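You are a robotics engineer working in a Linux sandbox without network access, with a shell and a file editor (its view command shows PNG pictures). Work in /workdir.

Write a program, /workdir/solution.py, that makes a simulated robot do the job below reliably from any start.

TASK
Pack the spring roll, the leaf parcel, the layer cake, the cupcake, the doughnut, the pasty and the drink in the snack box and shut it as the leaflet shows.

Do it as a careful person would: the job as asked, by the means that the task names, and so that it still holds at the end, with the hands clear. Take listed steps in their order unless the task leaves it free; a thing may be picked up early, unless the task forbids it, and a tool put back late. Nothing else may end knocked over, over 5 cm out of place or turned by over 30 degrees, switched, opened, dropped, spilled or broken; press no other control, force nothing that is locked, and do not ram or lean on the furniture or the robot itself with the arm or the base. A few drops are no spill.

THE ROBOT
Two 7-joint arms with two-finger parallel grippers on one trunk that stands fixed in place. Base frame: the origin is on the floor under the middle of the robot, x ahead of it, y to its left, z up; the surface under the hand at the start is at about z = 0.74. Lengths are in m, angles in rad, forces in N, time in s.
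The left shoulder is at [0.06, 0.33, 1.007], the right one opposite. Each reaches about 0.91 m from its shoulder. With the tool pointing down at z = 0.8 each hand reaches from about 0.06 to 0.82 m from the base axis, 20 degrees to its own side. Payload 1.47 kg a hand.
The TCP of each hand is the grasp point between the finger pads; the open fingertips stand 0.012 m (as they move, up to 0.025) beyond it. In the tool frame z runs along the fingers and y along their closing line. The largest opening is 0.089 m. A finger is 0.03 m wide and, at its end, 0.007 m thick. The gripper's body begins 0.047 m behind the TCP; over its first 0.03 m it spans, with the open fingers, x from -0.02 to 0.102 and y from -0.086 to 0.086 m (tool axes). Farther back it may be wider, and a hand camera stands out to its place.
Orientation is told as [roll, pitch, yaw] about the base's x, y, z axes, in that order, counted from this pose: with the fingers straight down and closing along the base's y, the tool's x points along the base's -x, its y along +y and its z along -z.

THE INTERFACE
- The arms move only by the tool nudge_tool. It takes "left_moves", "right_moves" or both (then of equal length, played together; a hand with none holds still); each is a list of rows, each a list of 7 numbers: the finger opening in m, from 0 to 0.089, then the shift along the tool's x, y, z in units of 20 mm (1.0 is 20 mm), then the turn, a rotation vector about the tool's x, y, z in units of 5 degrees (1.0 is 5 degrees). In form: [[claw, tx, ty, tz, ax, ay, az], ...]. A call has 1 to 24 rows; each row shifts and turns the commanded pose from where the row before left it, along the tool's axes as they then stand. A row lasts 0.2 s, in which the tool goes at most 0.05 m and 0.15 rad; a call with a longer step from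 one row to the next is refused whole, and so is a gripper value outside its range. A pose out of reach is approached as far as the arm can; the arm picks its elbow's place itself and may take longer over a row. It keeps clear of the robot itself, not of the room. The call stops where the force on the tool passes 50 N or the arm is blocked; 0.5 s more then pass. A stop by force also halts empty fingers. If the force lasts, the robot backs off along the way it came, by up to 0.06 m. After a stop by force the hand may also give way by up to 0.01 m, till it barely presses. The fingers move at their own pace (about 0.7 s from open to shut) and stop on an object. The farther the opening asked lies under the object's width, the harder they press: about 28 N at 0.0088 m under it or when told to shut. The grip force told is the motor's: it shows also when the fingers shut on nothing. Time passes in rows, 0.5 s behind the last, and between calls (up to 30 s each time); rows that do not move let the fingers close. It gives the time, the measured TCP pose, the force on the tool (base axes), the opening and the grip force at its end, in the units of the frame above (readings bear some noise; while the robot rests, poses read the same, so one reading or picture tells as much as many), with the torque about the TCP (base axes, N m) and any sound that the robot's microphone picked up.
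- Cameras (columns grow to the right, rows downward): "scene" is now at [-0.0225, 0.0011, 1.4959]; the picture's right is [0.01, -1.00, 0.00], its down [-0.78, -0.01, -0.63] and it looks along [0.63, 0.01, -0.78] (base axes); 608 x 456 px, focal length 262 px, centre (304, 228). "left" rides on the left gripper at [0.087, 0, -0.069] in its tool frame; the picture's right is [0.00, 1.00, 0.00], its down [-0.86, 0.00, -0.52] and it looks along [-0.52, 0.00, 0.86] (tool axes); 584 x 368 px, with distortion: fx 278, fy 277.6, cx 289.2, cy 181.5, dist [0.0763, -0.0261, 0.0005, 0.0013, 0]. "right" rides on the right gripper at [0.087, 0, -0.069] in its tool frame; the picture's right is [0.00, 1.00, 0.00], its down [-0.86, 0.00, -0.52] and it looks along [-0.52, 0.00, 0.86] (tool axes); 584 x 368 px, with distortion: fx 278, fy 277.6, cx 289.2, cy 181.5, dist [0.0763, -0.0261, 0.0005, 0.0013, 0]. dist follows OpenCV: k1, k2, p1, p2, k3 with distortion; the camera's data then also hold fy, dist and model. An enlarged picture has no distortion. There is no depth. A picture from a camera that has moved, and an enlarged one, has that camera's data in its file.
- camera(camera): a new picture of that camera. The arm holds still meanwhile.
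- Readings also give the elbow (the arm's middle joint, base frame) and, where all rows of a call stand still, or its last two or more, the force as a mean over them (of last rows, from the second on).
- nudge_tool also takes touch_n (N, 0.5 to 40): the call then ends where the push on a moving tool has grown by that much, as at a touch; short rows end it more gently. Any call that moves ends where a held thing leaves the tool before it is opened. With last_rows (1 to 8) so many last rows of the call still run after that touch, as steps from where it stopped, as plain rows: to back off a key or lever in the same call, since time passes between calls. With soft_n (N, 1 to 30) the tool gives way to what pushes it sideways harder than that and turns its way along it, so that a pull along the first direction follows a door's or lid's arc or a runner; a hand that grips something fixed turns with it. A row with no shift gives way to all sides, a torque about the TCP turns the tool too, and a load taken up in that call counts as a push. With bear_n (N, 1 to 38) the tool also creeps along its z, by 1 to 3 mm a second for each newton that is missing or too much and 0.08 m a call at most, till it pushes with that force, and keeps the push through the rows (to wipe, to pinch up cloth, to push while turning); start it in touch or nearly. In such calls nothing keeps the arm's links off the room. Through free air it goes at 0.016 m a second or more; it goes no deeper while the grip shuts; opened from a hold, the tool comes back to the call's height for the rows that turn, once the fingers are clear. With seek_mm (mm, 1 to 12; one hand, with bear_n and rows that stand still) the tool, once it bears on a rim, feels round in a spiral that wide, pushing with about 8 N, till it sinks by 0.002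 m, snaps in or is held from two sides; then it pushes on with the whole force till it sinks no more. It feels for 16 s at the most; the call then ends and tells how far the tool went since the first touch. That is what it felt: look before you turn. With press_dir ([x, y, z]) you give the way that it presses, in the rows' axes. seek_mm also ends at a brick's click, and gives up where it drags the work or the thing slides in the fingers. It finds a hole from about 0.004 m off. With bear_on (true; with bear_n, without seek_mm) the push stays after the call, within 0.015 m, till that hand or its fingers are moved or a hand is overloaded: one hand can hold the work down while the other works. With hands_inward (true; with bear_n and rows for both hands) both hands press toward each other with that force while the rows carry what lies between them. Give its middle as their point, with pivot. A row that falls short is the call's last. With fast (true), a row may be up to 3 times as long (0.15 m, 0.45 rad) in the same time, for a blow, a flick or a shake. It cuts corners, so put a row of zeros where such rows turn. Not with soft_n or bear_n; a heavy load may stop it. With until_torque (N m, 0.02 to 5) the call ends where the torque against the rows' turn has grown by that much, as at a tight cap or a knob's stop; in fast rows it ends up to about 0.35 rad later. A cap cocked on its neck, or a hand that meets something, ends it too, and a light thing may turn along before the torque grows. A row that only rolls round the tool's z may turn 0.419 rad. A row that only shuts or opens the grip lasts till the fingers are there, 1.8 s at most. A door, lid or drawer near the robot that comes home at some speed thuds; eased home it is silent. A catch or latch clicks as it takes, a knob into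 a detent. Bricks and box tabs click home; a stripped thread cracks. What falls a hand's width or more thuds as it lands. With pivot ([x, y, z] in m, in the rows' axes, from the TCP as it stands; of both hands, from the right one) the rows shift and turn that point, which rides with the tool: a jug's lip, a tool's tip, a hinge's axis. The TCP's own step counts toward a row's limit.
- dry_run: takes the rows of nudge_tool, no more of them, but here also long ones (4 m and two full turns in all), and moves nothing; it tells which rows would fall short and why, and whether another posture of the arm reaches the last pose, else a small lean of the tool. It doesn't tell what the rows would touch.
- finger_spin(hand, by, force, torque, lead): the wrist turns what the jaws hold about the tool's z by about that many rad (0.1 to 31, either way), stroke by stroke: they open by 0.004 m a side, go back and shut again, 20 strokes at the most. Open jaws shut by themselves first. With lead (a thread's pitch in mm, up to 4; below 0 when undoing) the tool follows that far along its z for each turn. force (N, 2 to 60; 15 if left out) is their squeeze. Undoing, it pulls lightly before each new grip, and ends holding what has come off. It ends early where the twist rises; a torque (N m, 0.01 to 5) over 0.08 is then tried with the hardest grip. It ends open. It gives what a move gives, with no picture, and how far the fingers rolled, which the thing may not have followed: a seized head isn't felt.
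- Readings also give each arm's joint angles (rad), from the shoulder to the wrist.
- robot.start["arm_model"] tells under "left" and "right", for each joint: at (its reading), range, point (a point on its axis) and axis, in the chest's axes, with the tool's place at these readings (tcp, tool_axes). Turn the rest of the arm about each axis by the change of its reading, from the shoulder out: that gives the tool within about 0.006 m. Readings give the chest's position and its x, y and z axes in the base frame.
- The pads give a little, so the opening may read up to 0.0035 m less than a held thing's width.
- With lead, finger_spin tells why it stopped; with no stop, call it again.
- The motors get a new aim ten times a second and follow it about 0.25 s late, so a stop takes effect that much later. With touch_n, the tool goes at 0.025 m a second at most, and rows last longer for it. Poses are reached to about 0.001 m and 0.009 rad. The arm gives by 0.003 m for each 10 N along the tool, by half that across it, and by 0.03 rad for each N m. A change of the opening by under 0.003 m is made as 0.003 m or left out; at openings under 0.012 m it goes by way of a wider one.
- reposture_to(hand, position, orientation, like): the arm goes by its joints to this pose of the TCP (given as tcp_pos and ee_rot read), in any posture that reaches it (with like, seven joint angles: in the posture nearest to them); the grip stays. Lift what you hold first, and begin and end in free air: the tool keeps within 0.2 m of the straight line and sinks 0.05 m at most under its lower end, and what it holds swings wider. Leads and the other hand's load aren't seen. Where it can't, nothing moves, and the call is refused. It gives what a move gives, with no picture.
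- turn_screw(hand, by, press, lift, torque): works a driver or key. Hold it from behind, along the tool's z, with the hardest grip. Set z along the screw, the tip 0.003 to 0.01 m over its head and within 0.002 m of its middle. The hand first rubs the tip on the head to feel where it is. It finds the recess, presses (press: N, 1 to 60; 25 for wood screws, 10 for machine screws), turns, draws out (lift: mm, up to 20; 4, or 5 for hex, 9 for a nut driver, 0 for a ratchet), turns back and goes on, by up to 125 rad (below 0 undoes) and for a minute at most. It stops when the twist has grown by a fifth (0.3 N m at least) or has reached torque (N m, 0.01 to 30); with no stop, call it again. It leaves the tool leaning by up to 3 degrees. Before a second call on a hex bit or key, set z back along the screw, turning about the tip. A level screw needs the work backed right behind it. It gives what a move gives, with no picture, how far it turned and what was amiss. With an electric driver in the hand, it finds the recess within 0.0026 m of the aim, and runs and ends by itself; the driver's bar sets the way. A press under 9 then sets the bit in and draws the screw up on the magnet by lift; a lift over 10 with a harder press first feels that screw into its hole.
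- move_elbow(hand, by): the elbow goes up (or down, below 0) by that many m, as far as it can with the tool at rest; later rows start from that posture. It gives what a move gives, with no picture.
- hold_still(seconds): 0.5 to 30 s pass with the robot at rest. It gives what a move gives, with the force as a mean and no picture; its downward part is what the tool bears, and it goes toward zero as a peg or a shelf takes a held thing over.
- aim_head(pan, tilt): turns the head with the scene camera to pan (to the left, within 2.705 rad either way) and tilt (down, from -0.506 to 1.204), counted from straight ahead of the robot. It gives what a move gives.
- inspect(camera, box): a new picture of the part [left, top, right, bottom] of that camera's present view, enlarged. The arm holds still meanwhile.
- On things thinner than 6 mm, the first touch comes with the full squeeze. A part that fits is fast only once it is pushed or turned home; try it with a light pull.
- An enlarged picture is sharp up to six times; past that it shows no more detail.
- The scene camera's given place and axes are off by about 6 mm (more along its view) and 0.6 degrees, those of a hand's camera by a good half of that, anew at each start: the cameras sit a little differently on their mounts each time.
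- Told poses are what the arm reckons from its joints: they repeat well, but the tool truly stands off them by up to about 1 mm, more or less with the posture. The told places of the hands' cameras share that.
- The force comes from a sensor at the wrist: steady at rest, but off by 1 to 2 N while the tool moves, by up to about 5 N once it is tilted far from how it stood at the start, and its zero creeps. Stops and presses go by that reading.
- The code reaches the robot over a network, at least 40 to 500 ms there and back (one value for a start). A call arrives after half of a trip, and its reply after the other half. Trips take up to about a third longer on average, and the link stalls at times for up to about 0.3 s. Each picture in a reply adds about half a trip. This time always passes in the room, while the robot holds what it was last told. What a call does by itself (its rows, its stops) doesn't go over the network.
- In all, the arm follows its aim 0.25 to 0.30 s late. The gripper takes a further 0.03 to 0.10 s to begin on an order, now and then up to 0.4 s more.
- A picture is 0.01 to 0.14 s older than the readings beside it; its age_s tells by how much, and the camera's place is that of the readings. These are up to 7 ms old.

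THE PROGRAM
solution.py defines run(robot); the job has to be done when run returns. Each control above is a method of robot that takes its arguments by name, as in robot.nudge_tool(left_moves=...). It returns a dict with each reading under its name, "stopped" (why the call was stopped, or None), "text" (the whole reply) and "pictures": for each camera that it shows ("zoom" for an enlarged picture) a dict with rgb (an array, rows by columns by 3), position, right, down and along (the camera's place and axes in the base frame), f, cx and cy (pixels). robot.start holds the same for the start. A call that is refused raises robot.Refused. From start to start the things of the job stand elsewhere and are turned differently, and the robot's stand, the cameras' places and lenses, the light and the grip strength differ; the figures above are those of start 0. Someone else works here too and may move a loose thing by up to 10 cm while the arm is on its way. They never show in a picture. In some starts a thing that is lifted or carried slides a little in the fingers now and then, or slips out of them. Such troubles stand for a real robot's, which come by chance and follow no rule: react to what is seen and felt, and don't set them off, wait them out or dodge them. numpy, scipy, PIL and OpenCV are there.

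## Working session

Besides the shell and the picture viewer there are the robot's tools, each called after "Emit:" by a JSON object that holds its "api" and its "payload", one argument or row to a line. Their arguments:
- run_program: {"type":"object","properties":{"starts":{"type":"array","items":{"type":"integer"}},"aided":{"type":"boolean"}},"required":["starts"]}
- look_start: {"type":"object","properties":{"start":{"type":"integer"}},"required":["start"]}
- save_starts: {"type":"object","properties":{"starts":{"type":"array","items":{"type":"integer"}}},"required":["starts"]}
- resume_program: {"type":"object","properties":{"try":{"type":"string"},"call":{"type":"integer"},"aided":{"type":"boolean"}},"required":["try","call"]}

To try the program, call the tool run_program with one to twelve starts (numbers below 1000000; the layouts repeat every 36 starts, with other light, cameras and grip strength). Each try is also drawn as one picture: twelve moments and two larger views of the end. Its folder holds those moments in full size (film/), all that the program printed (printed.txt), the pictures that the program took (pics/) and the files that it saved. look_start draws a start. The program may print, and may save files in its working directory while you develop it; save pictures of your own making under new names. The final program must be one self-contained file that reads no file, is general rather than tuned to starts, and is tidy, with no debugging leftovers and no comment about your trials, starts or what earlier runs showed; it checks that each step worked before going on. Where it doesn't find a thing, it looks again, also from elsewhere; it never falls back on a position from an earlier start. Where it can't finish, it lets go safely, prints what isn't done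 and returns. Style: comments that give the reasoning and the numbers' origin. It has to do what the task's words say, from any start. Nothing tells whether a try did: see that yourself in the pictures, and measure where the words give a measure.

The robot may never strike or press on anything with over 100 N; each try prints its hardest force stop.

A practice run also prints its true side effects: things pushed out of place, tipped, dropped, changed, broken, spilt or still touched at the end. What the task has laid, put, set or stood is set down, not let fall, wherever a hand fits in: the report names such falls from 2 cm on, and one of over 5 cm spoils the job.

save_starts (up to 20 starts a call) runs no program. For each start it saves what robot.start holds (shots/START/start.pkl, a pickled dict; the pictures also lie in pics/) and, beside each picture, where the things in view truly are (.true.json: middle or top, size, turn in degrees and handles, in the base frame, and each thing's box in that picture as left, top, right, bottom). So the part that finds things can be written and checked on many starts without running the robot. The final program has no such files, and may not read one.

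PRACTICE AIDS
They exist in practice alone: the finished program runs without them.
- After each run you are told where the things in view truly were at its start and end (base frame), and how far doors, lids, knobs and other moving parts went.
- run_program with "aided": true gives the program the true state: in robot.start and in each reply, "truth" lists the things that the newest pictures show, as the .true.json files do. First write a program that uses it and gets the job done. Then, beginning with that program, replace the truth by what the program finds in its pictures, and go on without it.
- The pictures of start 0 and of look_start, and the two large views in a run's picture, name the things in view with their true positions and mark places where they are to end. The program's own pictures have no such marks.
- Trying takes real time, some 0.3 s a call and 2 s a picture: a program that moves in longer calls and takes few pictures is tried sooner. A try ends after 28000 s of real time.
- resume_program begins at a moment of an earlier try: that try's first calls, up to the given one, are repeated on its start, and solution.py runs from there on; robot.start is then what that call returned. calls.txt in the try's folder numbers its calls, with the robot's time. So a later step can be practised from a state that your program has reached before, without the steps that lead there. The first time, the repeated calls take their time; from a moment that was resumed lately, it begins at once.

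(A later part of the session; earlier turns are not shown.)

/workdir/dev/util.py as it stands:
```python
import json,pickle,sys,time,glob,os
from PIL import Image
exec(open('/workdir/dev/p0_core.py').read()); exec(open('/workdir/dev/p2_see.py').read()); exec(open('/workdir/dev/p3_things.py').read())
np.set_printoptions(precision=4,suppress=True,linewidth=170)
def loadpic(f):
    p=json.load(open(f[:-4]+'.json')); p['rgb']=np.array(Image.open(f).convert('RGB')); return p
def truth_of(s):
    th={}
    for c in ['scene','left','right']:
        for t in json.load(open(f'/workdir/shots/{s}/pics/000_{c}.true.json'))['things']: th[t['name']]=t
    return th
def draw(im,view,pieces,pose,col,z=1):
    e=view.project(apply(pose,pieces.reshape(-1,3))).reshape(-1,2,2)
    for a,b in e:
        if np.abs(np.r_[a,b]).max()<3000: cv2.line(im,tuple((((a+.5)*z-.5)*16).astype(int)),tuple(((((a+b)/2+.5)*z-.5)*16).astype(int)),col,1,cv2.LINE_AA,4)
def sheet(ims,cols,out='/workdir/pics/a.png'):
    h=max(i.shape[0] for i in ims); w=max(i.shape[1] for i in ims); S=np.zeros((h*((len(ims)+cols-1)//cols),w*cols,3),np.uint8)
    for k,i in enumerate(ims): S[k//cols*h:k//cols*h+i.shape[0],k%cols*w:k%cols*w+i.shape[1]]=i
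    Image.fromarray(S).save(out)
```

View /workdir/dev/a.png

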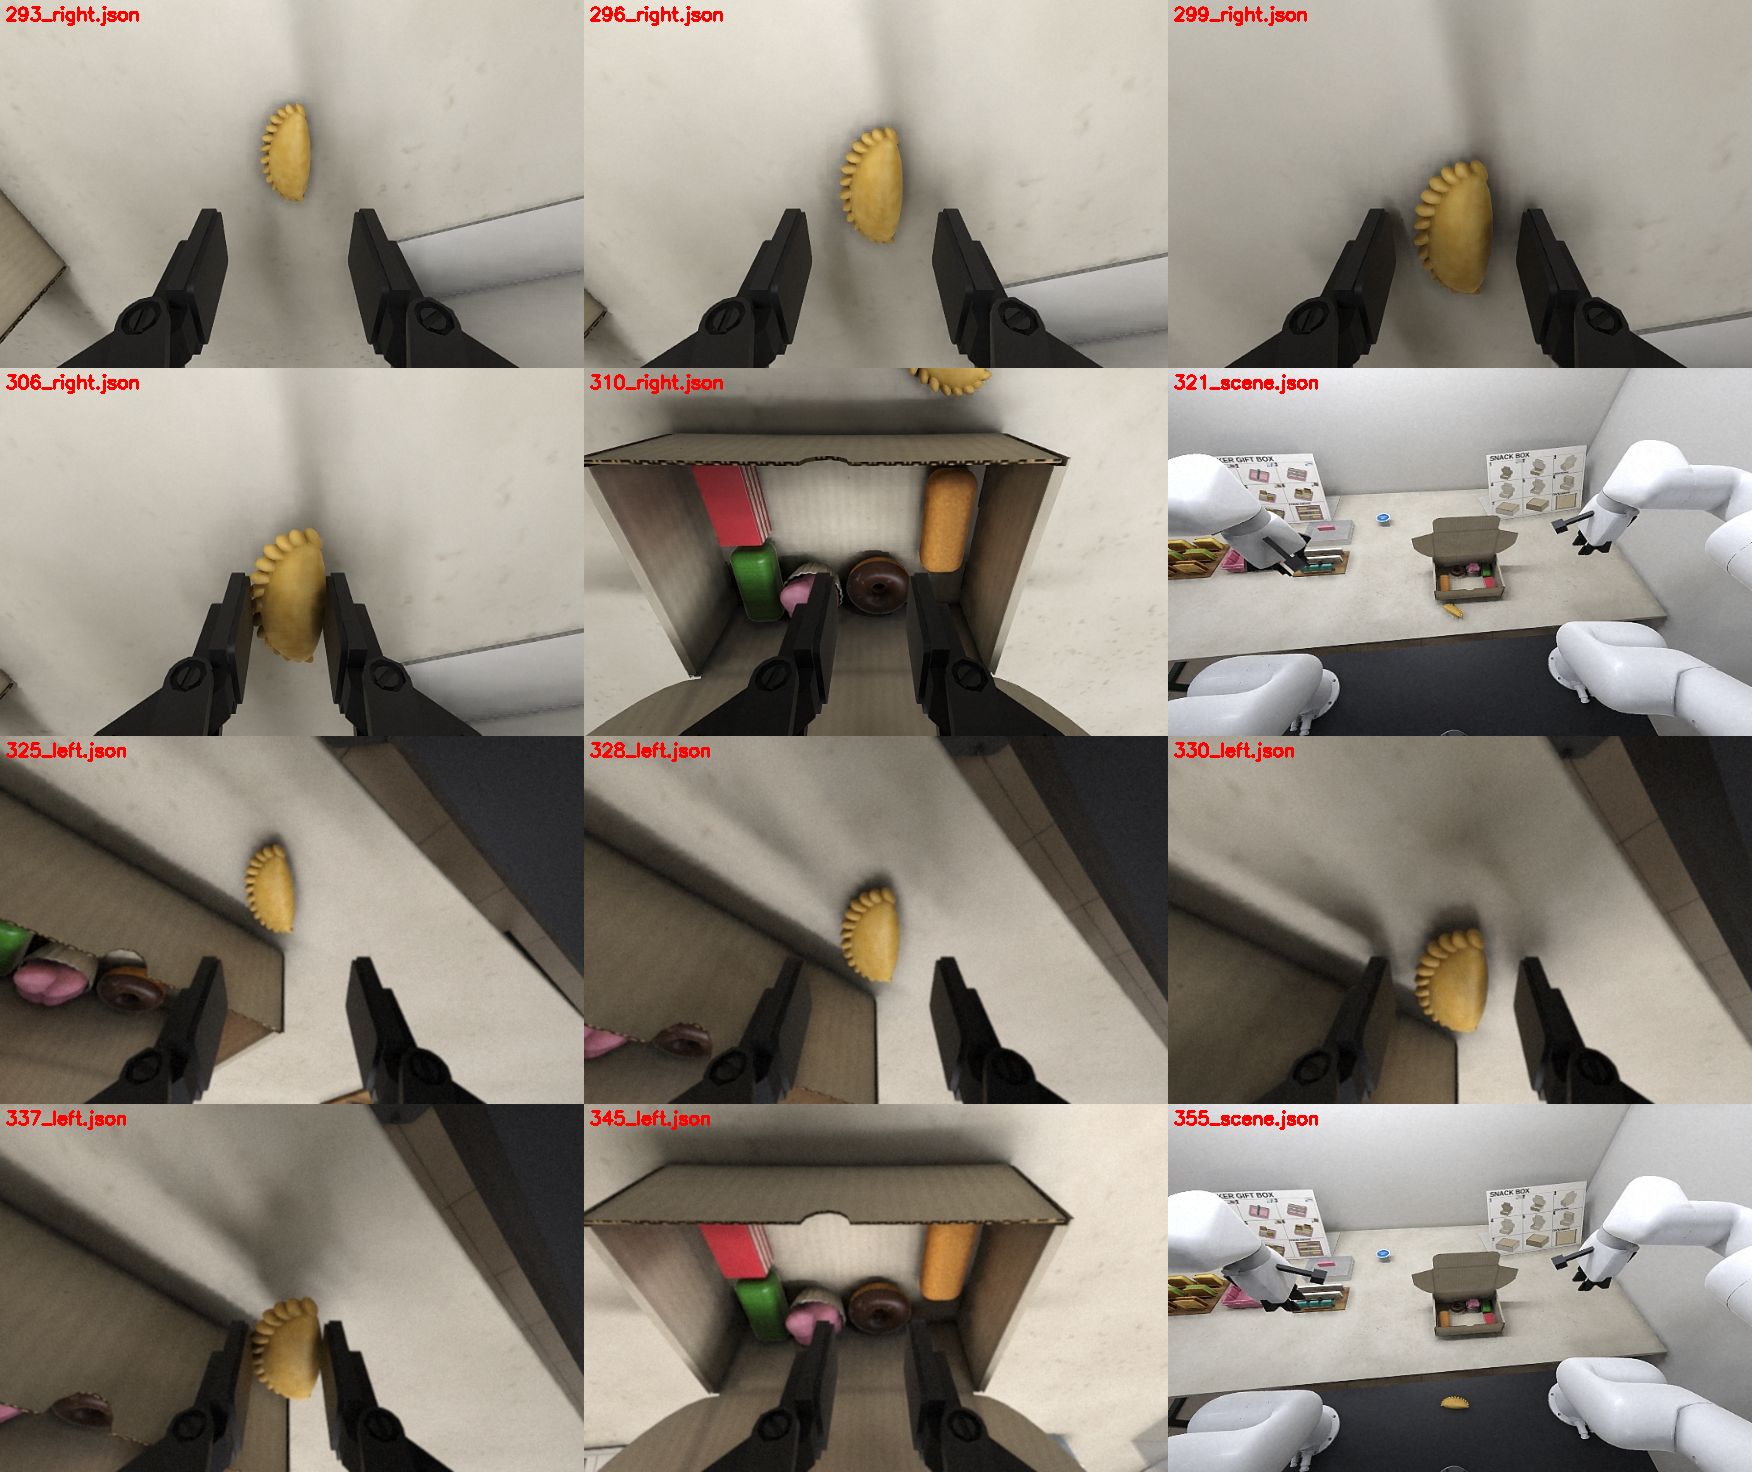

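```bash
cd /workdir/dev; cat t27.py; cat dbg.py | head -60; ls ../runs | tail -70 | tr '\n' ' '
```

```text
from util import *
rows=[]
for d in sorted(glob.glob('/workdir/runs/0[3-9]*')):
    r=os.path.basename(d)
    if not os.path.exists(d+'/log.pkl') or int(r[:3])<36: continue
    E=pickle.load(open(d+'/log.pkl','rb'))
    for a,b in zip(E,E[1:]):
        if a['tag'].startswith('sag pick') and b['tag'].startswith('sag put'):
            n=next(k for k in ('spring roll','leaf parcel','layer cake','cupcake','doughnut','pasty','drink') if k in a['tag']); h=a['camera']
            if n not in a['truth'] or n not in b['truth']: continue
            p=[(inverse(e['aim'][h])@np.r_[e['truth'][n]['centre'],1])[:3] for e in (a,b)]
            fresh=n in b['seen']
            rows.append((r,n,a['now'][h+'_finger_force'],b['now'][h+'_finger_force'],a['gap'][h]*1e3,a['now'][h+'_width']*1e3,np.linalg.norm(p[1]-p[0])*1e3 if fresh else 999,np.degrees(np.arccos(-a['aim'][h][2,2])),b['now']['t'],b['truth'][n]['centre'],b['aim'][h][:3,3].round(3)))
for n in ('spring roll','leaf parcel','layer cake','cupcake','doughnut','pasty','drink'):
    R=[x for x in rows if x[1]==n]; f=np.array([x[2] for x in R]); s=np.array([x[6] for x in R])
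    print(n,len(R),'force pct 5/25/50/75/95',np.percentile(f,[5,25,50,75,95]).round(1),'lost',(s>30).sum(),'slid',((s>3.5)&(s<=30)).sum())
    for x in R:
        if x[6]>3.5: print('    %s f %.1f->%.1f gap %.1f w %.1f moved %.0f lean %.0f t%.0f'%(x[0],*x[2:9]),x[9] if x[6]>30 else '',x[10] if x[6]>30 else '')


import pickle
AM={'left': {'at': [1.38963, -0.52674, -0.99065, 2.23559, -0.45867, 1.25, -2.51851], 'range': [[-3.05433, 3.05433], [-2.02458, 2.05949], [-3.05433, 3.05433], [-0.05236, 3.15905], [-3.05433, 3.05433], [-1.65806, 3.10669], [-3.05433, 3.05433]], 'point': [[0.06, 0.33, 0.0], [0.06, 0.33, 0.0], [0.0335, 0.4749, 0.2533], [0.0811, 0.4583, 0.2678], [0.383, 0.2839, 0.2253], [0.383, 0.2839, 0.2253], [0.4446, 0.2396, 0.1282]], 'axis': [[0.0, 0.0, -1.0], [0.9836, 0.1802, 0.0], [0.0906, -0.4944, -0.8645], [0.4088, 0.81, -0.4204], [-0.7706, 0.5532, 0.3165], [0.5831, 0.8124, -0.0004], [0.0012, -0.0004, 1.0]], 'slides': [False, False, False, False, False, False, False], 'tcp': [0.4444, 0.2397, -0.0216], 'tool_axes': [[-1.0, -0.0006, 0.0012], [-0.0006, 1.0, 0.0004], [-0.0012, 0.0004, -1.0]]}, 'right': {'at': [1.49802, -0.4016, -0.89448, 2.03104, -0.31643, 1.37706, -2.43578], 'range': [[-3.05433, 3.05433], [-2.02458, 2.05949], [-3.05433, 3.05433], [-0.05236, 3.15905], [-3.05433, 3.05433], [-1.65806, 3.10669], [-3.05433, 3.05433]], 'point': [[0.06, -0.33, 0.0], [0.06, -0.33, 0.0], [0.0517, -0.4442, 0.2697], [0.0947, -0.4171, 0.2825], [0.3768, -0.2081, 0.29], [0.3768, -0.2081, 0.29], [0.4349, -0.1586, 0.1932]], 'axis': [[0.0, 0.0, 1.0], [-0.9974, 0.0727, 0.0], [-0.0284, -0.3899, 0.9204], [-0.5721, 0.7614, 0.3049], [0.747, 0.6372, -0.1895], [-0.6491, 0.7607, -0.0007], [0.0028, 0.0015, -1.0]], 'slides': [False, False, False, False, False, False, False], 'tcp': [0.4353, -0.1583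, 0.0434], 'tool_axes': [[-1.0, -0.0005, -0.0028], [-0.0005, 1.0, 0.0015], [0.0028, 0.0015, -1.0]]}}
TRUTH={}
_call=Rig.call
def _dbg_call(self,name,**a):
    try: r=_call(self,name,**a)
    except self.robot.Refused as e:
        print('   !! refused',name,str(e)[:200]); raise
    for t in r.get('truth') or []: TRUTH[t['name']]=t
    for l in r['text'].split('\n'):
        if any(k in l for k in('leant','stopped','short','reach')) and 'as much as was asked' not in l and 'left the tool' not in l: print('   !! t=%.0f'%r.get('t',-1),l[:l.find(';')][:110])
    return r
Rig.call=_dbg_call
_init=Rig.__init__
def _dbg_init(self,robot):
    if 'arm_model' not in robot.start: robot.start['arm_model']=AM
    for t in robot.start.get('truth') or []: TRUTH[t['name']]=t
    _init(self,robot)
Rig.__init__=_dbg_init
def angs(rig,tag,cams=('scene',)):
    if not TRUTH: return
    for k in list(TRUTH):
        if 'now' in TRUTH[k]: del TRUTH[k]
    for c in cams: rig.call('camera',camera=c)
    g=lambda n:TRUTH.get('snack box '+n,{}).get('now')
    b=TRUTH.get('snack box',{})
    f=TRUTH.get('snack box tuck flap')
    if f: tag+=' [lid %.1f]'%np.degrees(np.arccos(min(1,(f['pivot'][2]-.811)/.145)))
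    print(tag,'flap',g('tuck flap'),'W',g('left lid wing'),g('right lid wing'),'box',*b.get('centre')[:2],b.get('yaw'),b.get('tilt'),'F',*rig.now['left_force'],'|',*rig.now['right_force'])

def tell(self, name, tag):
    if name not in self.scene.foods: print('  ',tag,'not seen'); return
    P = inverse(self.scene.box) @ self.scene.foods[name]
    B = inverse(self.scene.bench) @ self.scene.box
    t=TRUTH.get(name); b=TRUTH.get('snack box'); x=''
    if t and b:
        TB=shift(*b['centre'][:2],TABLE)@turn(z=b['yaw']*DEG+np.pi/2); e=(inverse(TB)@np.r_[t['centre'],1])[:2]-P[:2,3]; eb=(TB-self.scene.box)[:2,3]
        if np.abs(e).max()>.004: x+=' true+%s'%(e*1000).round()
        if np.abs(eb).max()>.003: x+=' box+%s'%(eb*1000).round()
        if t['tilt']>3: x+=' TILT %s'%t['tilt']
    f=FOODS[name]
    k=int(np.argmin([np.linalg.norm(P[:2,3]-g) for g in f.spots])); e=(P[:2,3]-f.spots[k])*1000; a=wrap(heading(P),np.pi)/DEG*(f.length>f.width)
    print(' '+tag[0]+(' %d,%d/%d'%(*e,a) if np.abs(e).max()>4 or abs(a)>5 else '')+x,end='' if k<len(f.spots)-1 else ' t%d\n'%self.rig.now['t'])


def report(eyes):
    if not TRUTH: return
    sc=eyes.scene; b=TRUTH['snack box']
    print('survey t%d box'%eyes.rig.now['t'],((sc.box[:2,3]-b['centre'][:2])*1e3).round(),*['%s %s'%(n[:4],('%.0f'%(np.linalg.norm(sc.foods[n][:2,3]-TRUTH[n]['centre'][:2])*1e3) if n in TRUTH else '?') if n in sc.foods else 'MISS') for n in FOODS])
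053_start60 053_start61 053_start62 054_start63 054_start64 054_start65 054_start66 054_start67 054_start68 054_start69 054_start70 054_start71 055_start71 056_start61 056_start66 057_start65 058_start64 059_start60 059_start72 059_start73 059_start74 059_start75 059_start76 059_start77 059_start78 060_start72 061_start72 062_start74 062_start78 063_start72 064_start72 065_start72 066_start72 067_start72 067_start77 068_start79 068_start80 068_start81 068_start82 068_start83 068_start84 068_start85 068_start86 069_start79 069_start81 069_start82 069_start86 069_start87 069_start88 069_start89 069_start90 070_start91 070_start92 070_start93 070_start94 070_start95 071_start95 072_start23 072_start5 073_start23 073_start5 074_start95 075_start95 076_start5 077_start100 077_start101 077_start96 077_start97 077_start98 077_start99 
```

```bash
cd /workdir/dev; cat res.py; cat state2.py; cat e35.py; cat mk.sh; cat mkfinal.sh; cat p0_core.py | sed -n 1,175p
```

```text
def resumed(robot,S):
    rig=Rig(robot); eyes=Eyes.__new__(Eyes); eyes.rig=rig; eyes.glimpses=[]; A=np.array
    eyes.scene=sc=Scene(A(S['box'])); sc.bench=A(S['bench']); sc.leaflet=A(S['leaflet']); sc.foods={k:A(v) for k,v in S['foods'].items()}; sc.folds=S['folds']
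    eyes.mount={k:A(v) for k,v in S['mount'].items()}; eyes.table={k:A(v) for k,v in S['table'].items()}
    rig.call('camera',camera='scene')
    return rig,eyes
# state2.py RUN -> bench, mounts, table tints, leaflet from a run's first pictures
import sys,json,glob,re
src=''.join(l for f in 'p0_core p1_rig p2_see p3_things p4_plan p5a_food p5_eyes'.split() for l in open(f+'.py') if not l.rstrip().endswith('#D'))
exec(src)
from PIL import Image
def pic(p):
    d=json.load(open(p[:-4]+'.json')); d['rgb']=np.array(Image.open(p).convert('RGB')); return d
r='/workdir/runs/'+sys.argv[1]+'/pics/'
M={h:camera_mount(pic(r+f'000_{h}.png')) for h in HANDS}; M['scene']=np.eye(4)
B=fit_edges(View(pic(r+'000_scene.png')),BOX_EDGES,shift(.56,0,TABLE),[.2,.26,0,0,0,.15],.012)[0]
R=sorted(glob.glob(r+'*_right.png'))
B=fit_box(View(pic(R[1]),M['right']),B,[])[0]
L=fit_edges(View(pic(R[2]),M['right']),LEAFLET_EDGES,B@shift(.19,-.33),[.09,.11,0,0,0,.22],.012)
top=apply(B,np.dstack([*np.mgrid[-.34:.3:.005,-.5:.38:.005],np.zeros((128,176))]))
W={}
for c in M:
    v=View(pic(r+f'000_{c}.png'),M[c]); W[c]=np.median(v.sample(tints(v),top)[v.shows(top,[])],0)
f=lambda x:{k:f(v) for k,v in x.items()} if isinstance(x,dict) else np.round(np.array(x,float),6).tolist()
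print('\nSTATE=',f(dict(box=B,bench=B,leaflet=L[0],foods={},folds=(0,0,0),mount=M,table=W)))
print(B[:2,3],heading(B),L[1],file=sys.stderr)

def truth_of(self,name):
    self.rig.call('hold_still',seconds=1)
    for c in ('scene',)+HANDS:
        r=self.rig.call('camera',camera=c)
        for t in r.get('truth') or []:
            if t['name']==name: return '%s tilt %d'%((inverse(self.scene.bench)@np.r_[t['centre'],1])[:3].round(3),t['tilt'])
_search=Packer.search
def search(self,*names):
    miss=[n for n in names if n not in self.scene.foods]; t=self.rig.now['t']; _search(self,*names)
    for n in names:
        if n in self.scene.lost and n in self.scene.foods and (n in miss or not upright(self.scene.foods[n])):
            P=self.scene.foods[n]; print('  found',n[:4],apply(inverse(self.scene.bench)@P,[(0,0,FOODS[n].height/2)])[0].round(3),'z%.1f'%P[2,2],'in %ds'%(self.rig.now['t']-t))
Packer.search=search

def run(robot):
    rig,eyes=resumed(robot,STATE); sc=eyes.scene; P=Packer(rig,eyes)
    if 'PREP' in globals(): PREP(P)
    _call2=Rig.call
    for NAME in NAMES:
        sc.forget(NAME); P.fallen.add(NAME); t0=rig.now['t']
        def call(self,*a,**k):
            if self.now['t']>t0+LIMIT: raise Stuck('time')
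            return _call2(self,*a,**k)
        Rig.call=call
        try: P.pack(NAME)
        except Stuck as e: print('STUCK',e); Rig.call=_call2; let_go(rig)
        Rig.call=_call2
        print('END',truth_of(P,NAME))
#!/bin/bash
cd /workdir/dev; cat p0_core.py p1_rig.py p2_see.py p3_things.py p4_plan.py dbg.py p5a_food.py p5_eyes.py dbg2.py p6_pack.py p7_shut.py "$@" > ../solution.py; python3 -m pyflakes ../solution.py 2>/dev/null | head; python3 -c "import ast;ast.parse(open('/workdir/solution.py').read())"
#!/bin/bash
cd /workdir/dev; cat p_doc.py p0_core.py p1_rig.py p2_see.py p3_things.py p4_plan.py p5a_food.py p5_eyes.py p6_pack.py p7_shut.py | grep -v '#D$' | python3 -c "
import sys,re
s=sys.stdin.read(); s=re.sub(r'\n{4,}','\n\n\n',s); open('/workdir/solution.py','w').write(s)"
python3 -m pyflakes ../solution.py 2>/dev/null| head; python3 -c "import ast;ast.parse(open('/workdir/solution.py').read())"; wc -l ../solution.py; grep -n "print(" ../solution.py; awk 'length>130' ../solution.py | wc -l
from collections import namedtuple
from copy import copy
from itertools import chain, islice, product

import cv2
import numpy as np
from scipy.optimize import least_squares
from scipy.spatial.transform import Rotation

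DEG = np.pi / 180
HANDS = ("left", "right")
SIDE = {"left": 1, "right": -1}
OTHER = {"left": "right", "right": "left"}
TABLE = 0.74
FINGER_STEP = .0032  # just over the least change of the opening that the gripper makes


# ---------------------------------------------------------------- poses (4 x 4 matrices, stackable)

def shift(x=0.0, y=0.0, z=0.0):
    T = np.eye(4)
    T[:3, 3] = x, y, z
    return T


def turn(x=0.0, y=0.0, z=0.0):
    """A turn by this rotation vector."""
    T = np.eye(4)
    T[:3, :3] = Rotation.from_rotvec([x, y, z]).as_matrix()
    return T


def inverse(T):
    return np.linalg.inv(T)


def apply(T, points):
    return np.asarray(points) @ np.swapaxes(T[..., :3, :3], -1, -2) + T[..., None, :3, 3]


def rotvec(T):
    return Rotation.from_matrix(T[..., :3, :3]).as_rotvec()


def blend(A, B, s):
    """The pose at share s of the straight way from A to B."""
    T = A @ turn(*s * rotvec(inverse(A) @ B))
    T[:3, 3] = A[:3, 3] + s * (B[:3, 3] - A[:3, 3])
    return T


def heading(T):
    return np.arctan2(T[1, 0], T[0, 0])


def apart(A, B):
    return np.linalg.norm(A[:3, 3] - B[:3, 3])


def upright(T):
    return T[2, 2] > .9


def upside_down(T):
    return T[2, 2] < -.9


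def wrap(angle, period=2 * np.pi):
    return (angle + period / 2) % period - period / 2


DOWN = np.diag([-1.0, 1.0, -1.0, 1.0])  # fingers down, closing along y, camera toward the robot
CAMERA = shift(.087, 0, -.0693) @ turn(y=-np.arcsin(.5165)) @ turn(z=90 * DEG)  # in tool axes, as the task gives it


# ---------------------------------------------------------------- the robot's shape and joints

def tip_depth(gap):
    """How far the fingertips stand beyond the TCP: the fingers swing on links."""
    return np.interp(gap, [0, .03, .045, .06, .075, .089], [.024, .0248, .0233, .0208, .017, .012])


def hand_balls(gap):
    """Balls (x, y, z, radius; tool axes) that fill the gripper at this opening."""
    h, t = gap / 2, tip_depth(gap)
    a = np.interp(gap, [0, .03, .045, .06, .075, .089], [.85, .585, .45, .305, .155, 0])  # the links' swing
    knuckle = .035 + .053 * np.cos(a) - .021 * np.sin(a), -.091 + .053 * np.sin(a) + .021 * np.cos(a)
    quarter = [(x, h + .0035, t - d, .0035) for x in (.004, .0125) for d in (.0035, .012)]
    quarter += [(.0125, h + .0035, t - .024, .0035), (.005, h + .007, t - .016, .007), (.009, h + .009, t - .032, .007),
                (.009, h + .011, t - .046, .007), (.008, h + .026, t - .061, .007), (.006, *knuckle, .008),
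                (.006, (h + .026 + knuckle[0]) / 2, (t - .061 + knuckle[1]) / 2, .007),
                (.009, .031, -.068, .022), (.009, .031, -.115, .024)]
    balls = [(i * x, j * y, z, r) for x, y, z, r in quarter for i in (1, -1) for j in (1, -1)]
    balls += [(0, 0, -.077, .031), (.094, 0, -.084, .02), (.062, 0, -.11, .016), (-.04, 0, -.103, .025),
              (0, 0, -.16, .045), (0, 0, -.21, .047)]
    return np.array(balls)


class Arm:
    """One arm's joints as robot.start tells them. All methods take stacks of postures."""

    def __init__(self, model, chest, side):
        self.side = side
        self.at = np.array(model["at"])
        self.low, self.high = np.array(model["range"]).T
        self.point = np.array(model["point"]) + chest
        self.axis = np.array(model["axis"]) / np.linalg.norm(model["axis"], axis=1)[:, None]
        self.tool0 = shift(*(np.array(model["tcp"]) + chest))
        self.tool0[:3, :3] = Rotation.from_matrix(np.transpose(model["tool_axes"])).as_matrix()
        self.twist = np.zeros((7, 4, 4))
        for S, p, a in zip(self.twist, self.point, self.axis):
            S[:3, :3], S[:3, 3] = np.cross(np.eye(3), a), np.cross(p, a)
        # Balls (link, centre, radius) along the upper arm, round the elbow and along the forearm.
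        P, A = self.point, self.axis
        along = A[4] * np.sign(A[4] @ (P[4] - P[3]))
        self.balls = [(2, P[1] + s * (P[2] - P[1]), .06) for s in (.5, .8)]
        self.balls += [(3, P[3] + s * A[3], .055) for s in (-.065, 0, .065)]
        self.balls += [(4, P[4] - s * along, .05) for s in (0, .06, .12, .18, .24, .3)]
        self.balls += [(4, P[4] - s * along + b * A[5], .045) for s in (0, .07) for b in (-.05, .05)]
        self.balls += [(5, P[6] - .1 * self.tool0[:3, 2], .052)]

    def links(self, q):
        angle = (q - self.at)[..., None, None]
        T = np.eye(4) + np.sin(angle) * self.twist + (1 - np.cos(angle)) * (self.twist @ self.twist)
        for i in range(1, 7):
            T[..., i, :, :] = T[..., i - 1, :, :] @ T[..., i, :, :]
        return T

    def tool(self, q):
        return self.links(q)[..., 6, :, :] @ self.tool0

    def follow(self, q, goal, steps=4, free=np.ones(7)):
        """Least joint motion from q to the tool pose goal, as the robot's own rows move.
        Gives the postures and whether each is on its goal and well inside the joints' ranges."""
        q = np.array(np.broadcast_to(q, goal.shape[:-2] + (7,)))
        for step in range(steps + 1):
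            L = self.links(q)
            T = L[..., 6, :, :] @ self.tool0
            error = np.concatenate([goal[..., :3, 3] - T[..., :3, 3],
                                    rotvec(goal[..., :3, :3] @ np.swapaxes(T[..., :3, :3], -1, -2))], -1)
            if step == steps:
                break
            A = np.einsum("...kij,kj->...ki", L[..., :3, :3], self.axis)
            P = np.einsum("...kij,kj->...ki", L[..., :3, :3], self.point) + L[..., :3, 3]
            J = np.concatenate([np.cross(A, T[..., None, :3, 3] - P), A], -1) * free[:, None]
            dq = (J @ np.linalg.solve(np.swapaxes(J, -1, -2) @ J + 1e-5 * np.eye(6), error[..., None]))[..., 0]
            q += dq / np.maximum(1, np.abs(dq).max(-1, keepdims=True) / .5)
        return q, np.abs(error).max(-1) < 1e-3

    def sound(self, q):
        """Inside the joints' ranges, and the elbow bent enough that the tool can still go any way."""
        return (np.minimum(q - self.low, self.high - q).min(-1) > .06) & (q[..., 3] > .72)

    def solve(self, goal, swivel):
        """Elbow-up postures for a stack of tool poses, with the third joint (the elbow's swivel) as given."""
        wrist = goal[:, :3, 3] - .247 * goal[:, :3, 2] - self.point[0]
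        q = np.tile([0, .2, 0, 1.9, 0, 1.1, 0], (len(goal), 1))
        q[:, 0], q[:, 2] = np.arctan2(wrist[:, 1], wrist[:, 0]) * self.axis[0, 2], swivel
        free = np.array([1, 1, 0, 1, 1, 1, 1.])
        for _ in range(2):  # the last joint only rolls the tool: set it first, so that the wrist needn't flip
            rest = inverse(self.tool(q)) @ goal
            q[:, 6] += np.arctan2(rest[:, 1, 0] - rest[:, 0, 1], rest[:, 0, 0] + rest[:, 1, 1]) \
                * np.sign(self.axis[6] @ self.tool0[:3, 2])
            q, there = self.follow(q, goal, 6, free)
        q[:, [4, 6]] = wrap(q[:, [4, 6]])
        return q, there & self.sound(q)

    def shape(self, q, hand):
        """Centres and radii of the arm's balls and of hand (balls in tool axes)."""
        L = self.links(q)
        arm = [apply(L[..., link, :, :], [centre]) for link, centre, _ in self.balls]
        centres = np.concatenate(arm + [apply(L[..., 6, :, :] @ self.tool0, hand[:, :3])], -2)
        return centres, np.r_[[b[2] for b in self.balls], hand[:, 3]]
```

```bash
cd /workdir/dev; python3 t27.py; grep -l "slipped" ../runs/0[3-9]*/printed.txt | while read f; do echo $f $(grep -h "slipped" $f | awk '{print $2}' | tr '\n' ' '); done
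```

```text
spring roll 71 force pct 5/25/50/75/95 [0.6 1.3 1.7 2.2 3.3] lost 2 slid 7
    036_start40 f 1.5->2.2 gap 28.5 w 28.8 moved 5 lean 0 t60  
    044_start52 f 3.1->0.1 gap 28.5 w 28.0 moved 107 lean 0 t150 [0.349, 0.06, 0.755] [0.378 0.021 0.872]
    054_start71 f 0.8->0.6 gap 28.5 w 29.3 moved 4 lean 0 t99  
    059_start72 f 1.6->0.1 gap 28.5 w 28.7 moved 999 lean 10 t112 [0.316, 0.167, 0.754] [0.448 0.106 0.874]
    059_start75 f 1.7->2.1 gap 28.5 w 28.9 moved 5 lean 0 t59  
    067_start77 f 1.0->1.8 gap 29.2 w 29.6 moved 4 lean 0 t53  
    068_start84 f 1.4->1.5 gap 29.2 w 29.6 moved 4 lean 0 t154  
    069_start87 f 1.4->1.2 gap 29.2 w 29.7 moved 5 lean 0 t94  
    069_start89 f 1.3->0.9 gap 29.2 w 29.5 moved 4 lean 0 t132  
leaf parcel 67 force pct 5/25/50/75/95 [0.6 1.  1.2 1.5 1.9] lost 0 slid 0
layer cake 82 force pct 5/25/50/75/95 [0.4 0.7 1.  1.3 2.3] lost 2 slid 4
    044_start52 f 1.0->1.5 gap 28.5 w 28.8 moved 4 lean 0 t263  
    052_start54 f 1.4->0.0 gap 28.5 w 28.9 moved 204 lean 0 t196 [0.466, -0.231, 0.752] [ 0.523 -0.06   0.871]
    054_start68 f 1.2->0.0 gap 28.0 w 28.8 moved 136 lean 0 t319 [0.479, -0.034, 0.752] [ 0.569 -0.066  0.871]
    059_start73 f 0.7->1.2 gap 28.0 w 28.0 moved 5 lean 0 t249  
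    059_start75 f 1.3->0.3 gap 28.0 w 28.5 moved 6 lean 0 t231  
    073_start23 f 0.1->2.3 gap 28.0 w 28.4 moved 4 lean 0 t1009  
cupcake 90 force pct 5/25/50/75/95 [1.1 1.4 1.7 1.9 2.8] lost 2 slid 1
    059_start77 f 1.3->0.0 gap 43.0 w 44.0 moved 95 lean 0 t297 [0.469, 0.024, 0.761] [0.476 0.037 0.869]
    069_start88 f 1.2->0.0 gap 43.0 w 44.1 moved 999 lean 0 t348 [0.562, 0.127, 0.759] [0.399 0.033 0.869]
    069_start88 f 1.3->1.6 gap 43.0 w 44.1 moved 5 lean 10 t438  
doughnut 83 force pct 5/25/50/75/95 [0.9 1.2 1.5 2.  2.6] lost 1 slid 2
    044_start50 f 1.8->1.5 gap 49.5 w 48.8 moved 5 lean 0 t402  
    052_start54 f 1.4->1.0 gap 49.5 w 49.1 moved 6 lean 0 t383  
    069_start88 f 1.2->0.0 gap 48.5 w 49.2 moved 189 lean 20 t494 [0.775, 0.104, 0.751] [0.623 0.055 0.864]
pasty 80 force pct 5/25/50/75/95 [0.6 1.4 2.  2.6 3.8] lost 2 slid 0
    068_start84 f 1.8->0.1 gap 30.6 w 31.4 moved 157 lean 10 t556 [0.429, 0.207, 0.75] [0.479 0.1   0.87 ]
    069_start81 f 0.9->0.1 gap 30.6 w 30.8 moved 95 lean 0 t420 [0.525, 0.102, 0.752] [0.529 0.105 0.868]
drink 84 force pct 5/25/50/75/95 [ 4.1 16.8 17.5 17.9 18.5] lost 1 slid 7
    052_start56 f 16.8->17.7 gap 52.0 w 54.4 moved 4 lean 0 t478  
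    054_start65 f 18.1->18.0 gap 52.0 w 54.0 moved 7 lean 0 t513  
    059_start74 f 3.7->3.1 gap 52.0 w 54.4 moved 7 lean 0 t491  
    059_start75 f 17.8->17.7 gap 52.0 w 54.2 moved 7 lean 0 t440  
    067_start77 f 17.8->18.8 gap 52.0 w 54.0 moved 6 lean 10 t676  
    068_start80 f 17.9->18.0 gap 52.0 w 54.0 moved 5 lean 0 t480  
    068_start85 f 16.8->0.0 gap 52.0 w 54.2 moved 194 lean 0 t445 [0.512, 0.097, 0.76] [ 0.529 -0.069  0.886]
    072_start23 f 17.9->18.4 gap 52.0 w 54.0 moved 4 lean 0 t581  
../runs/070_start94/printed.txt spring
../runs/070_start95/printed.txt spring drink
../runs/077_start97/printed.txt pasty pasty/workdir/dev/t27.py:13: RuntimeWarning: invalid value encountered in arccos
  rows.append((r,n,a['now'][h+'_finger_force'],b['now'][h+'_finger_force'],a['gap'][h]*1e3,a['now'][h+'_width']*1e3,np.linalg.norm(p[1]-p[0])*1e3 if fresh else 999,np.degrees(np.arccos(-a['aim'][h][2,2])),b['now']['t'],b['truth'][n]['centre'],b['aim'][h][:3,3].round(3)))
```

```bash
cd /workdir/dev; cat t29.py; cat off.py; cat dbg2.py; cat util.py | head -30; nproc
```

```text
from off import *
exec([l for l in open('dbg.py') if l.startswith('AM=')][0])
class R:
    Refused=Exception
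def setup(run,t):
    L=[e for e in pickle.load(open(f'/workdir/runs/{run}/log.pkl','rb')) if e['now']['t']<=t]; e=L[-1]
    r=R(); r.start=dict(e['now'],arm_model=AM); rig=Rig(r); S=e['scene']
    E=Eyes.__new__(Eyes); E.glimpses=[]; E.rig=rig; E.scene=sc=Scene(S['box']); sc.bench=S['bench']; sc.leaflet=S['leaflet']; sc.foods=dict(S['foods'])
    return Packer(rig,E)
def lying(P,name,u,v,h,k=1): P.scene.foods[name]=P.scene.bench@shift(u,v)@turn(z=h*DEG)@rests(name)[k]
def show(P,name,n=8,route=True):
    t=time.time(); O=P.options(P.scene,name); print(len(O),'options %.1fs'%(time.time()-t))
    for o in O[:n]:
        way=np.array([pick_way(P.scene.foods[name],o.grip)]); b=hand_balls(o.grip.gap); sl=P.scene.slabs(name)
        q,c=P.plan.postures(o.hand,way,b,sl,P.least); T=way[0,2]
        r=[len(list(islice(P.plan.routes(o.hand,q[0],b,sl+P.scene.food_slabs(),m),1))) for m in(.04,.025)] if route else ''
        print(o.hand,'%.1f %.1f'%(o.cost,o.grip.cost),'z',T[:3,2].round(2),'x',T[:3,0].round(2),q[0].round(1),r)
if __name__=='__main__':
    P=setup('073_start5',140); print(P.rig.now['t'],P.scene.foods.get('drink'),P.rig.joints('left'),P.rig.joints('right'),P.rig.pose('right')[:3,3]); show(P,'drink')
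import sys,json,glob,re,pickle,time
src=''.join(l for f in 'p0_core p1_rig p2_see p3_things p4_plan p5a_food p5_eyes p6_pack'.split() for l in open('/workdir/dev/'+f+'.py') if not l.rstrip().endswith('#D'))
exec(src)
from PIL import Image
def pic(p):
    d=json.load(open(p[:-4]+'.json')); d['rgb']=np.array(Image.open(p).convert('RGB')); return d
def tables(run,B):
    r='/workdir/runs/'+run+'/pics/'; top=apply(B,np.dstack([*np.mgrid[-.34:.3:.005,-.5:.38:.005],np.zeros((128,176))])); W={}
    for c in('left','right','scene'):
        v=View(pic(r+f'000_{c}.png')); W[c]=np.median(v.sample(tints(v),top)[v.shows(top,[])],0)
    return W


LOG=[]
_view=Eyes.view
def _dbg_view(self,camera):
    import sys
    v=_view(self,camera); fs=[]; f=sys._getframe(1); L={}
    while f and len(fs)<3:
        if f.f_code.co_name not in('look',): fs.append(f.f_code.co_name); L={**{k:f.f_locals[k] for k in('name','stage','pose') if k in f.f_locals},**L}
        f=f.f_back
    sc=getattr(self,'scene',None); r=self.rig
    e=dict(tag=' '.join(fs[:2]+[str(L.get('name','')),str(L.get('stage',''))]),camera=camera,truth=dict(TRUTH),seen=[t['name'] for t in r.now.get('truth') or []],aim=dict(r.aim),gap=dict(r.gap),
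           now={k:x for k,x in r.now.items() if k not in('pictures','truth','arm_model')},scene=sc and dict(box=sc.box,bench=sc.bench,leaflet=sc.leaflet,foods=dict(sc.foods),folds=sc.folds))
    if fs[0]=='sag': e['grip']=L['pose']
    LOG.append(e); pickle.dump(LOG,open('log.pkl','wb'))
    return v
Eyes.view=_dbg_view
import json,pickle,sys,time,glob,os
from PIL import Image
exec(open('/workdir/dev/p0_core.py').read()); exec(open('/workdir/dev/p2_see.py').read()); exec(open('/workdir/dev/p3_things.py').read())
np.set_printoptions(precision=4,suppress=True,linewidth=170)
def loadpic(f):
    p=json.load(open(f[:-4]+'.json')); p['rgb']=np.array(Image.open(f).convert('RGB')); return p
def truth_of(s):
    th={}
    for c in ['scene','left','right']:
        for t in json.load(open(f'/workdir/shots/{s}/pics/000_{c}.true.json'))['things']: th[t['name']]=t
    return th
def draw(im,view,pieces,pose,col,z=1):
    e=view.project(apply(pose,pieces.reshape(-1,3))).reshape(-1,2,2)
    for a,b in e:
        if np.abs(np.r_[a,b]).max()<3000: cv2.line(im,tuple((((a+.5)*z-.5)*16).astype(int)),tuple(((((a+b)/2+.5)*z-.5)*16).astype(int)),col,1,cv2.LINE_AA,4)
def sheet(ims,cols,out='/workdir/pics/a.png'):
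    h=max(i.shape[0] for i in ims); w=max(i.shape[1] for i in ims); S=np.zeros((h*((len(ims)+cols-1)//cols),w*cols,3),np.uint8)
    for k,i in enumerate(ims): S[k//cols*h:k//cols*h+i.shape[0],k%cols*w:k%cols*w+i.shape[1]]=i
    Image.fromarray(S).save(out)
2
```

```bash
cd /workdir/dev; cat p7_shut.py; cat p_doc.py
```

```text
WINGS_IN = 94 * DEG  # a little past square, so that they pass inside the side walls
LID_HALF = 38 * DEG  # the wings are caught behind the walls here, and there is still room for fingers on them
LID_SHUT = 91 * DEG  # arm and card give by a degree
FLAP_IN = 126 * DEG  # from 102 degrees on, the flap's tip swings inside the front wall; the rest is to spare
LEVER = .045         # from the flap's crease to each fingertip
WING_LEANS = np.array([12, 22, 32])  # the more the hand leans, the farther off the box may stand
WING_STEPS = [(0, fold) for fold in np.linspace(0, WINGS_IN, 20)] \
    + [(lid, WINGS_IN) for lid in np.linspace(0, LID_HALF, 21)]


def wing_pinch(box, lid, fold, side, lean, place=(.042, .109)):
    """Holds a wing by its faces, with the fingertips at place (out, along the lid; by default its top corner).
    The hand leans outward from the lid's direction by lean degrees."""
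    return wing_frame(box, lid, fold, side) @ shift(0, side * place[0], place[1]) @ turn(x=-side * lean * DEG) \
        @ turn(z=side * 90 * DEG) @ DOWN @ shift(z=-tip_depth(0))


def wing_way(box, side, lean):
    """Down on the open wing, in with it, and on with the lid."""
    way = [wing_pinch(box, *step, side, lean) for step in WING_STEPS]
    return [way[0] @ shift(z=-.05)] + way


def wing_holds(box, side):
    """Ways to a folded wing from the front, about level: 0.01 over the rim, and as far under the flap tip's arc."""
    return np.array([[wing_pinch(box, LID_HALF, 89 * DEG, side, lean, (.044, .07)) @ shift(z=-back) for back in (.08, 0)]
                     for lean in (52, 49)])


def flap_vee(box, lid, fold, about, lift=0.0):
    """A row with one fingertip on the flap's back. From a right angle on, the other one lies on the lid, and
    the hand points along the middle of that V: so neither slides on the card, which would drag the box."""
    half = (np.pi - max(fold, 90 * DEG)) / 2
    T, gap = lid_frame(box, lid) @ turn(y=min(half, 20 * DEG + fold / 3)), 2 * LEVER * np.sin(half)
    T[:3, 3] = apply(flap_frame(box, lid, fold), [(.001 + lift, 0, LEVER)])[0]
    return T @ shift(gap / 2) @ turn(z=about) @ DOWN @ shift(z=-tip_depth(gap)), gap


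def lid_press(box, lid, lean, gap, about):
    """A row with the rear fingertip where flap_vee leaves it on the lid."""
    T = box @ turn(y=-lean)
    T[:3, 3] = apply(lid_frame(box, lid), [(.001, 0, LID - LEVER)])[0]
    return T @ shift(-gap / 2) @ turn(z=about) @ DOWN @ shift(z=-tip_depth(gap)), gap


def tuck_rows(box, about):
    """The rows that fold the flap, and those that then lower the lid: up to 72 degrees with the flap held in,
    and, as its tip is then behind the front wall, the rest of the way with one finger on the lid."""
    lids = np.linspace(LID_HALF, 72 * DEG, 20)
    gap = flap_vee(box, 0, FLAP_IN, about)[1]
    return ([flap_vee(box, LID_HALF, 0, about, lift) for lift in (.06, .04, .02, .01)]
            + [flap_vee(box, LID_HALF, fold, about) for fold in np.linspace(0, FLAP_IN, 24)],
            [flap_vee(box, lid, FLAP_IN, about) for lid in lids]
            + [lid_press(box, lids[-1], lean, gap, about) for lean in np.linspace(lids[-1] - (np.pi - FLAP_IN) / 2, 0, 8)]
            + [lid_press(box, lids[-1], 0, wider, about) for wider in np.linspace(gap, .065, 4)]
            + [lid_press(box, lid, 0, .065, about) for lid in np.linspace(lids[-1], LID_SHUT, 12)])


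class Shutter(Hands):
    def play(self, ways, what):
        if not self.rig.follow(ways):
            print(self.rig.now['text'][:300])  #D
            raise Stuck(f"something stopped the hand at {what}")

    def get_to(self, hand, ways, what, costs=0.0):
        """Like go, for ways that touch the box. Where there's no route, it tries again from the hand's own side."""
        for _ in range(2):
            best = self.go(hand, ways, hand_balls(self.rig.gap[hand]), self.scene.room(), costs, work=self.scene.slabs())
            if best is not None:
                return best
            self.withdraw(hand)
        raise Stuck(f"the {hand} hand doesn't get to {what}")

    def pinched(self):
        return all(.001 < self.rig.now[hand + "_width"] < .005 for hand in HANDS)  # a wing reads 0.0019

    def pinch_wings(self):
        """Gives each hand's way from there."""
        rig, scene, leans = self.rig, self.scene, {}
        rig.fingers(left=.03, right=.03)
        for _ in range(4):
            box = scene.box
            for hand in HANDS:
                ways = np.array([wing_way(box, SIDE[hand], lean)[::4] for lean in WING_LEANS])
                leans[hand] = WING_LEANS[self.get_to(hand, ways, "its wing", WING_LEANS / 20)]
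            for hand in HANDS:
                self.eyes.look(hand)
            if apart(box, scene.box) < .01:
                ways = {hand: wing_way(scene.box, SIDE[hand], leans[hand]) for hand in HANDS}
                if rig.follow({hand: [(blend(rig.aim[hand], way[1], s), .03) for s in (.4, .7, 1)]
                               for hand, way in ways.items()}, touch_n=4):
                    rig.fingers(left=0, right=0)
                    if self.pinched():
                        return ways
                print('pinch', [rig.now[h + '_width'] for h in HANDS])  #D
                for hand in HANDS:
                    self.let_go_wing(hand)
        raise Stuck("the fingers don't get hold of the wings")

    def fold_wings(self):
        """Folds both wings in, and lowers the lid by them until they are behind the side walls."""
        ways = self.pinch_wings()
        self.scene.folds = LID_HALF, WINGS_IN, 0
        self.play({hand: [(T, 0) for T in way[1:]] for hand, way in ways.items()}, "the wings")
        if not self.pinched():
            raise Stuck("a wing slipped out of the fingers")

    def let_go_wing(self, hand):
        self.rig.fingers(**{hand: .03})
        self.rig.glide(hand, self.rig.aim[hand] @ shift(z=-.06))

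    def step_aside(self, hand):
        """Lets go of the wing and moves off to the side, where the wrist has room to turn."""
        self.let_go_wing(hand)
        self.rig.glide(hand, shift(y=SIDE[hand] * .1) @ self.rig.aim[hand])

    def tuck_flap(self):
        """The flap takes 2 N to fold, which would swing the lid and shift the box: one hand holds both by a wing."""
        rig, scene = self.rig, self.scene
        box, room = scene.box, scene.room()
        choices = [tuck_rows(box, about * DEG) for about in (90, -90)]
        tucks = np.array([[T for T, _ in (fold + lower)[::3]] for fold, lower in choices])
        holder, folder = min((HANDS, HANDS[::-1]), key=lambda hands:
                             self.plan.postures(hands[0], wing_holds(box, SIDE[hands[0]]), hand_balls(.03), room)[1].min()
                             + self.plan.postures(hands[1], tucks, hand_balls(.05), room)[1].min())
        self.step_aside(holder)
        holds = wing_holds(box, SIDE[holder])
        out, hold = holds[self.get_to(holder, holds, "the folded wing")]
        rig.glide(holder, hold, .015)
        rig.fingers(**{holder: 0})
        if not self.pinched():
            raise Stuck("the fingers don't get hold of the folded wing")
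        self.step_aside(folder)
        rig.fingers(**{folder: choices[0][0][0][1]})
        fold, lower = choices[self.get_to(folder, tucks, "the flap")]
        self.play({folder: fold}, "the flap")
        scene.folds = LID_HALF, WINGS_IN, FLAP_IN
        rig.fingers(**{holder: .016})
        rig.glide(holder, out, .015)
        self.withdraw(holder)
        self.play({folder: lower}, "the lid")
        rig.glide(folder, shift(z=.08) @ rig.aim[folder])
        scene.folds = 90 * DEG, 90 * DEG, 90 * DEG

    def looks_shut(self):
        self.make_way("right")
        self.rig.fingers(right=.089)
        top = apply(self.scene.box, [(-.02, 0, RIM)])[0]
        return self.face("right", top, .25, yaws=(0,)) and self.eyes.sees_shut("right")

    def press_lid(self):
        self.rig.fingers(right=.065)
        ways = np.array([[shift(z=up) @ lid_press(self.scene.box, LID_SHUT, 0, .065, about * DEG)[0] for up in (.08, 0)]
                         for about in (90, -90)])
        over, down = ways[self.get_to("right", ways, "the lid")]
        self.rig.glide("right", down, touch_n=8)
        self.rig.glide("right", over)

    def shut(self):
        for hand in HANDS:
            self.withdraw(hand)
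        self.fold_wings()
        self.tuck_flap()
        self.withdraw("right")
        if not self.looks_shut():
            self.press_lid()
            if not self.looks_shut():
                raise Stuck("the lid doesn't lie flush with its wings and flap inside")
        self.withdraw("right")


def let_go(rig):
    """Lowers a food that is still held until it rests, opens the fingers a little and draws them back."""
    for hand in HANDS:
        if rig.gap[hand] > .02 and not rig.empty(hand):
            rig.glide(hand, shift(z=TABLE + tip_depth(0) - rig.aim[hand][2, 3]) @ rig.aim[hand], touch_n=2)
        rig.fingers(**{hand: max(rig.gap[hand] + LOOSE, .03)})
        rig.glide(hand, rig.aim[hand] @ shift(z=-.08), touch_n=5)


def run(robot):
    rig, scene = Rig(robot), Scene(np.eye(4))
    try:
        eyes = Eyes(rig)
        scene, packer = eyes.scene, Packer(rig, eyes)
        packer.survey()
        report(eyes)  #D
        packer.pack_all()
        Shutter(rig, eyes).shut()
    except (Stuck, robot.Refused) as trouble:
        let_go(rig)
        left_out = [name for name in FOODS if scene.in_box(name) is None]
        print(f"Stopped, as {trouble}. Not packed: {', '.join(left_out) or 'nothing'}. The box isn't shut.")
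    else:
        print("All seven are in the box, and it is shut.")
"""Packs seven snacks in a card box, and shuts it as its leaflet shows: wings and tuck flap inside the walls.

The box and the leaflet are found by their edges, the foods by their colours; every picture that is taken corrects
the scene, so a thing that someone moves, or that slips from the fingers, is found and taken anew. The soft foods are
held with 1 to 3 N (they dent from 7). Each is set down in the middle of the box, where the gripper fits, and pushed
from there to its place. Where the open lid stands in the way of a food, the box is slid aside and later back. Then
both hands fold the wings in, and one holds the box while the other tucks the flap and lowers the lid.
Lengths are in m, angles in rad, forces in N.
"""
```

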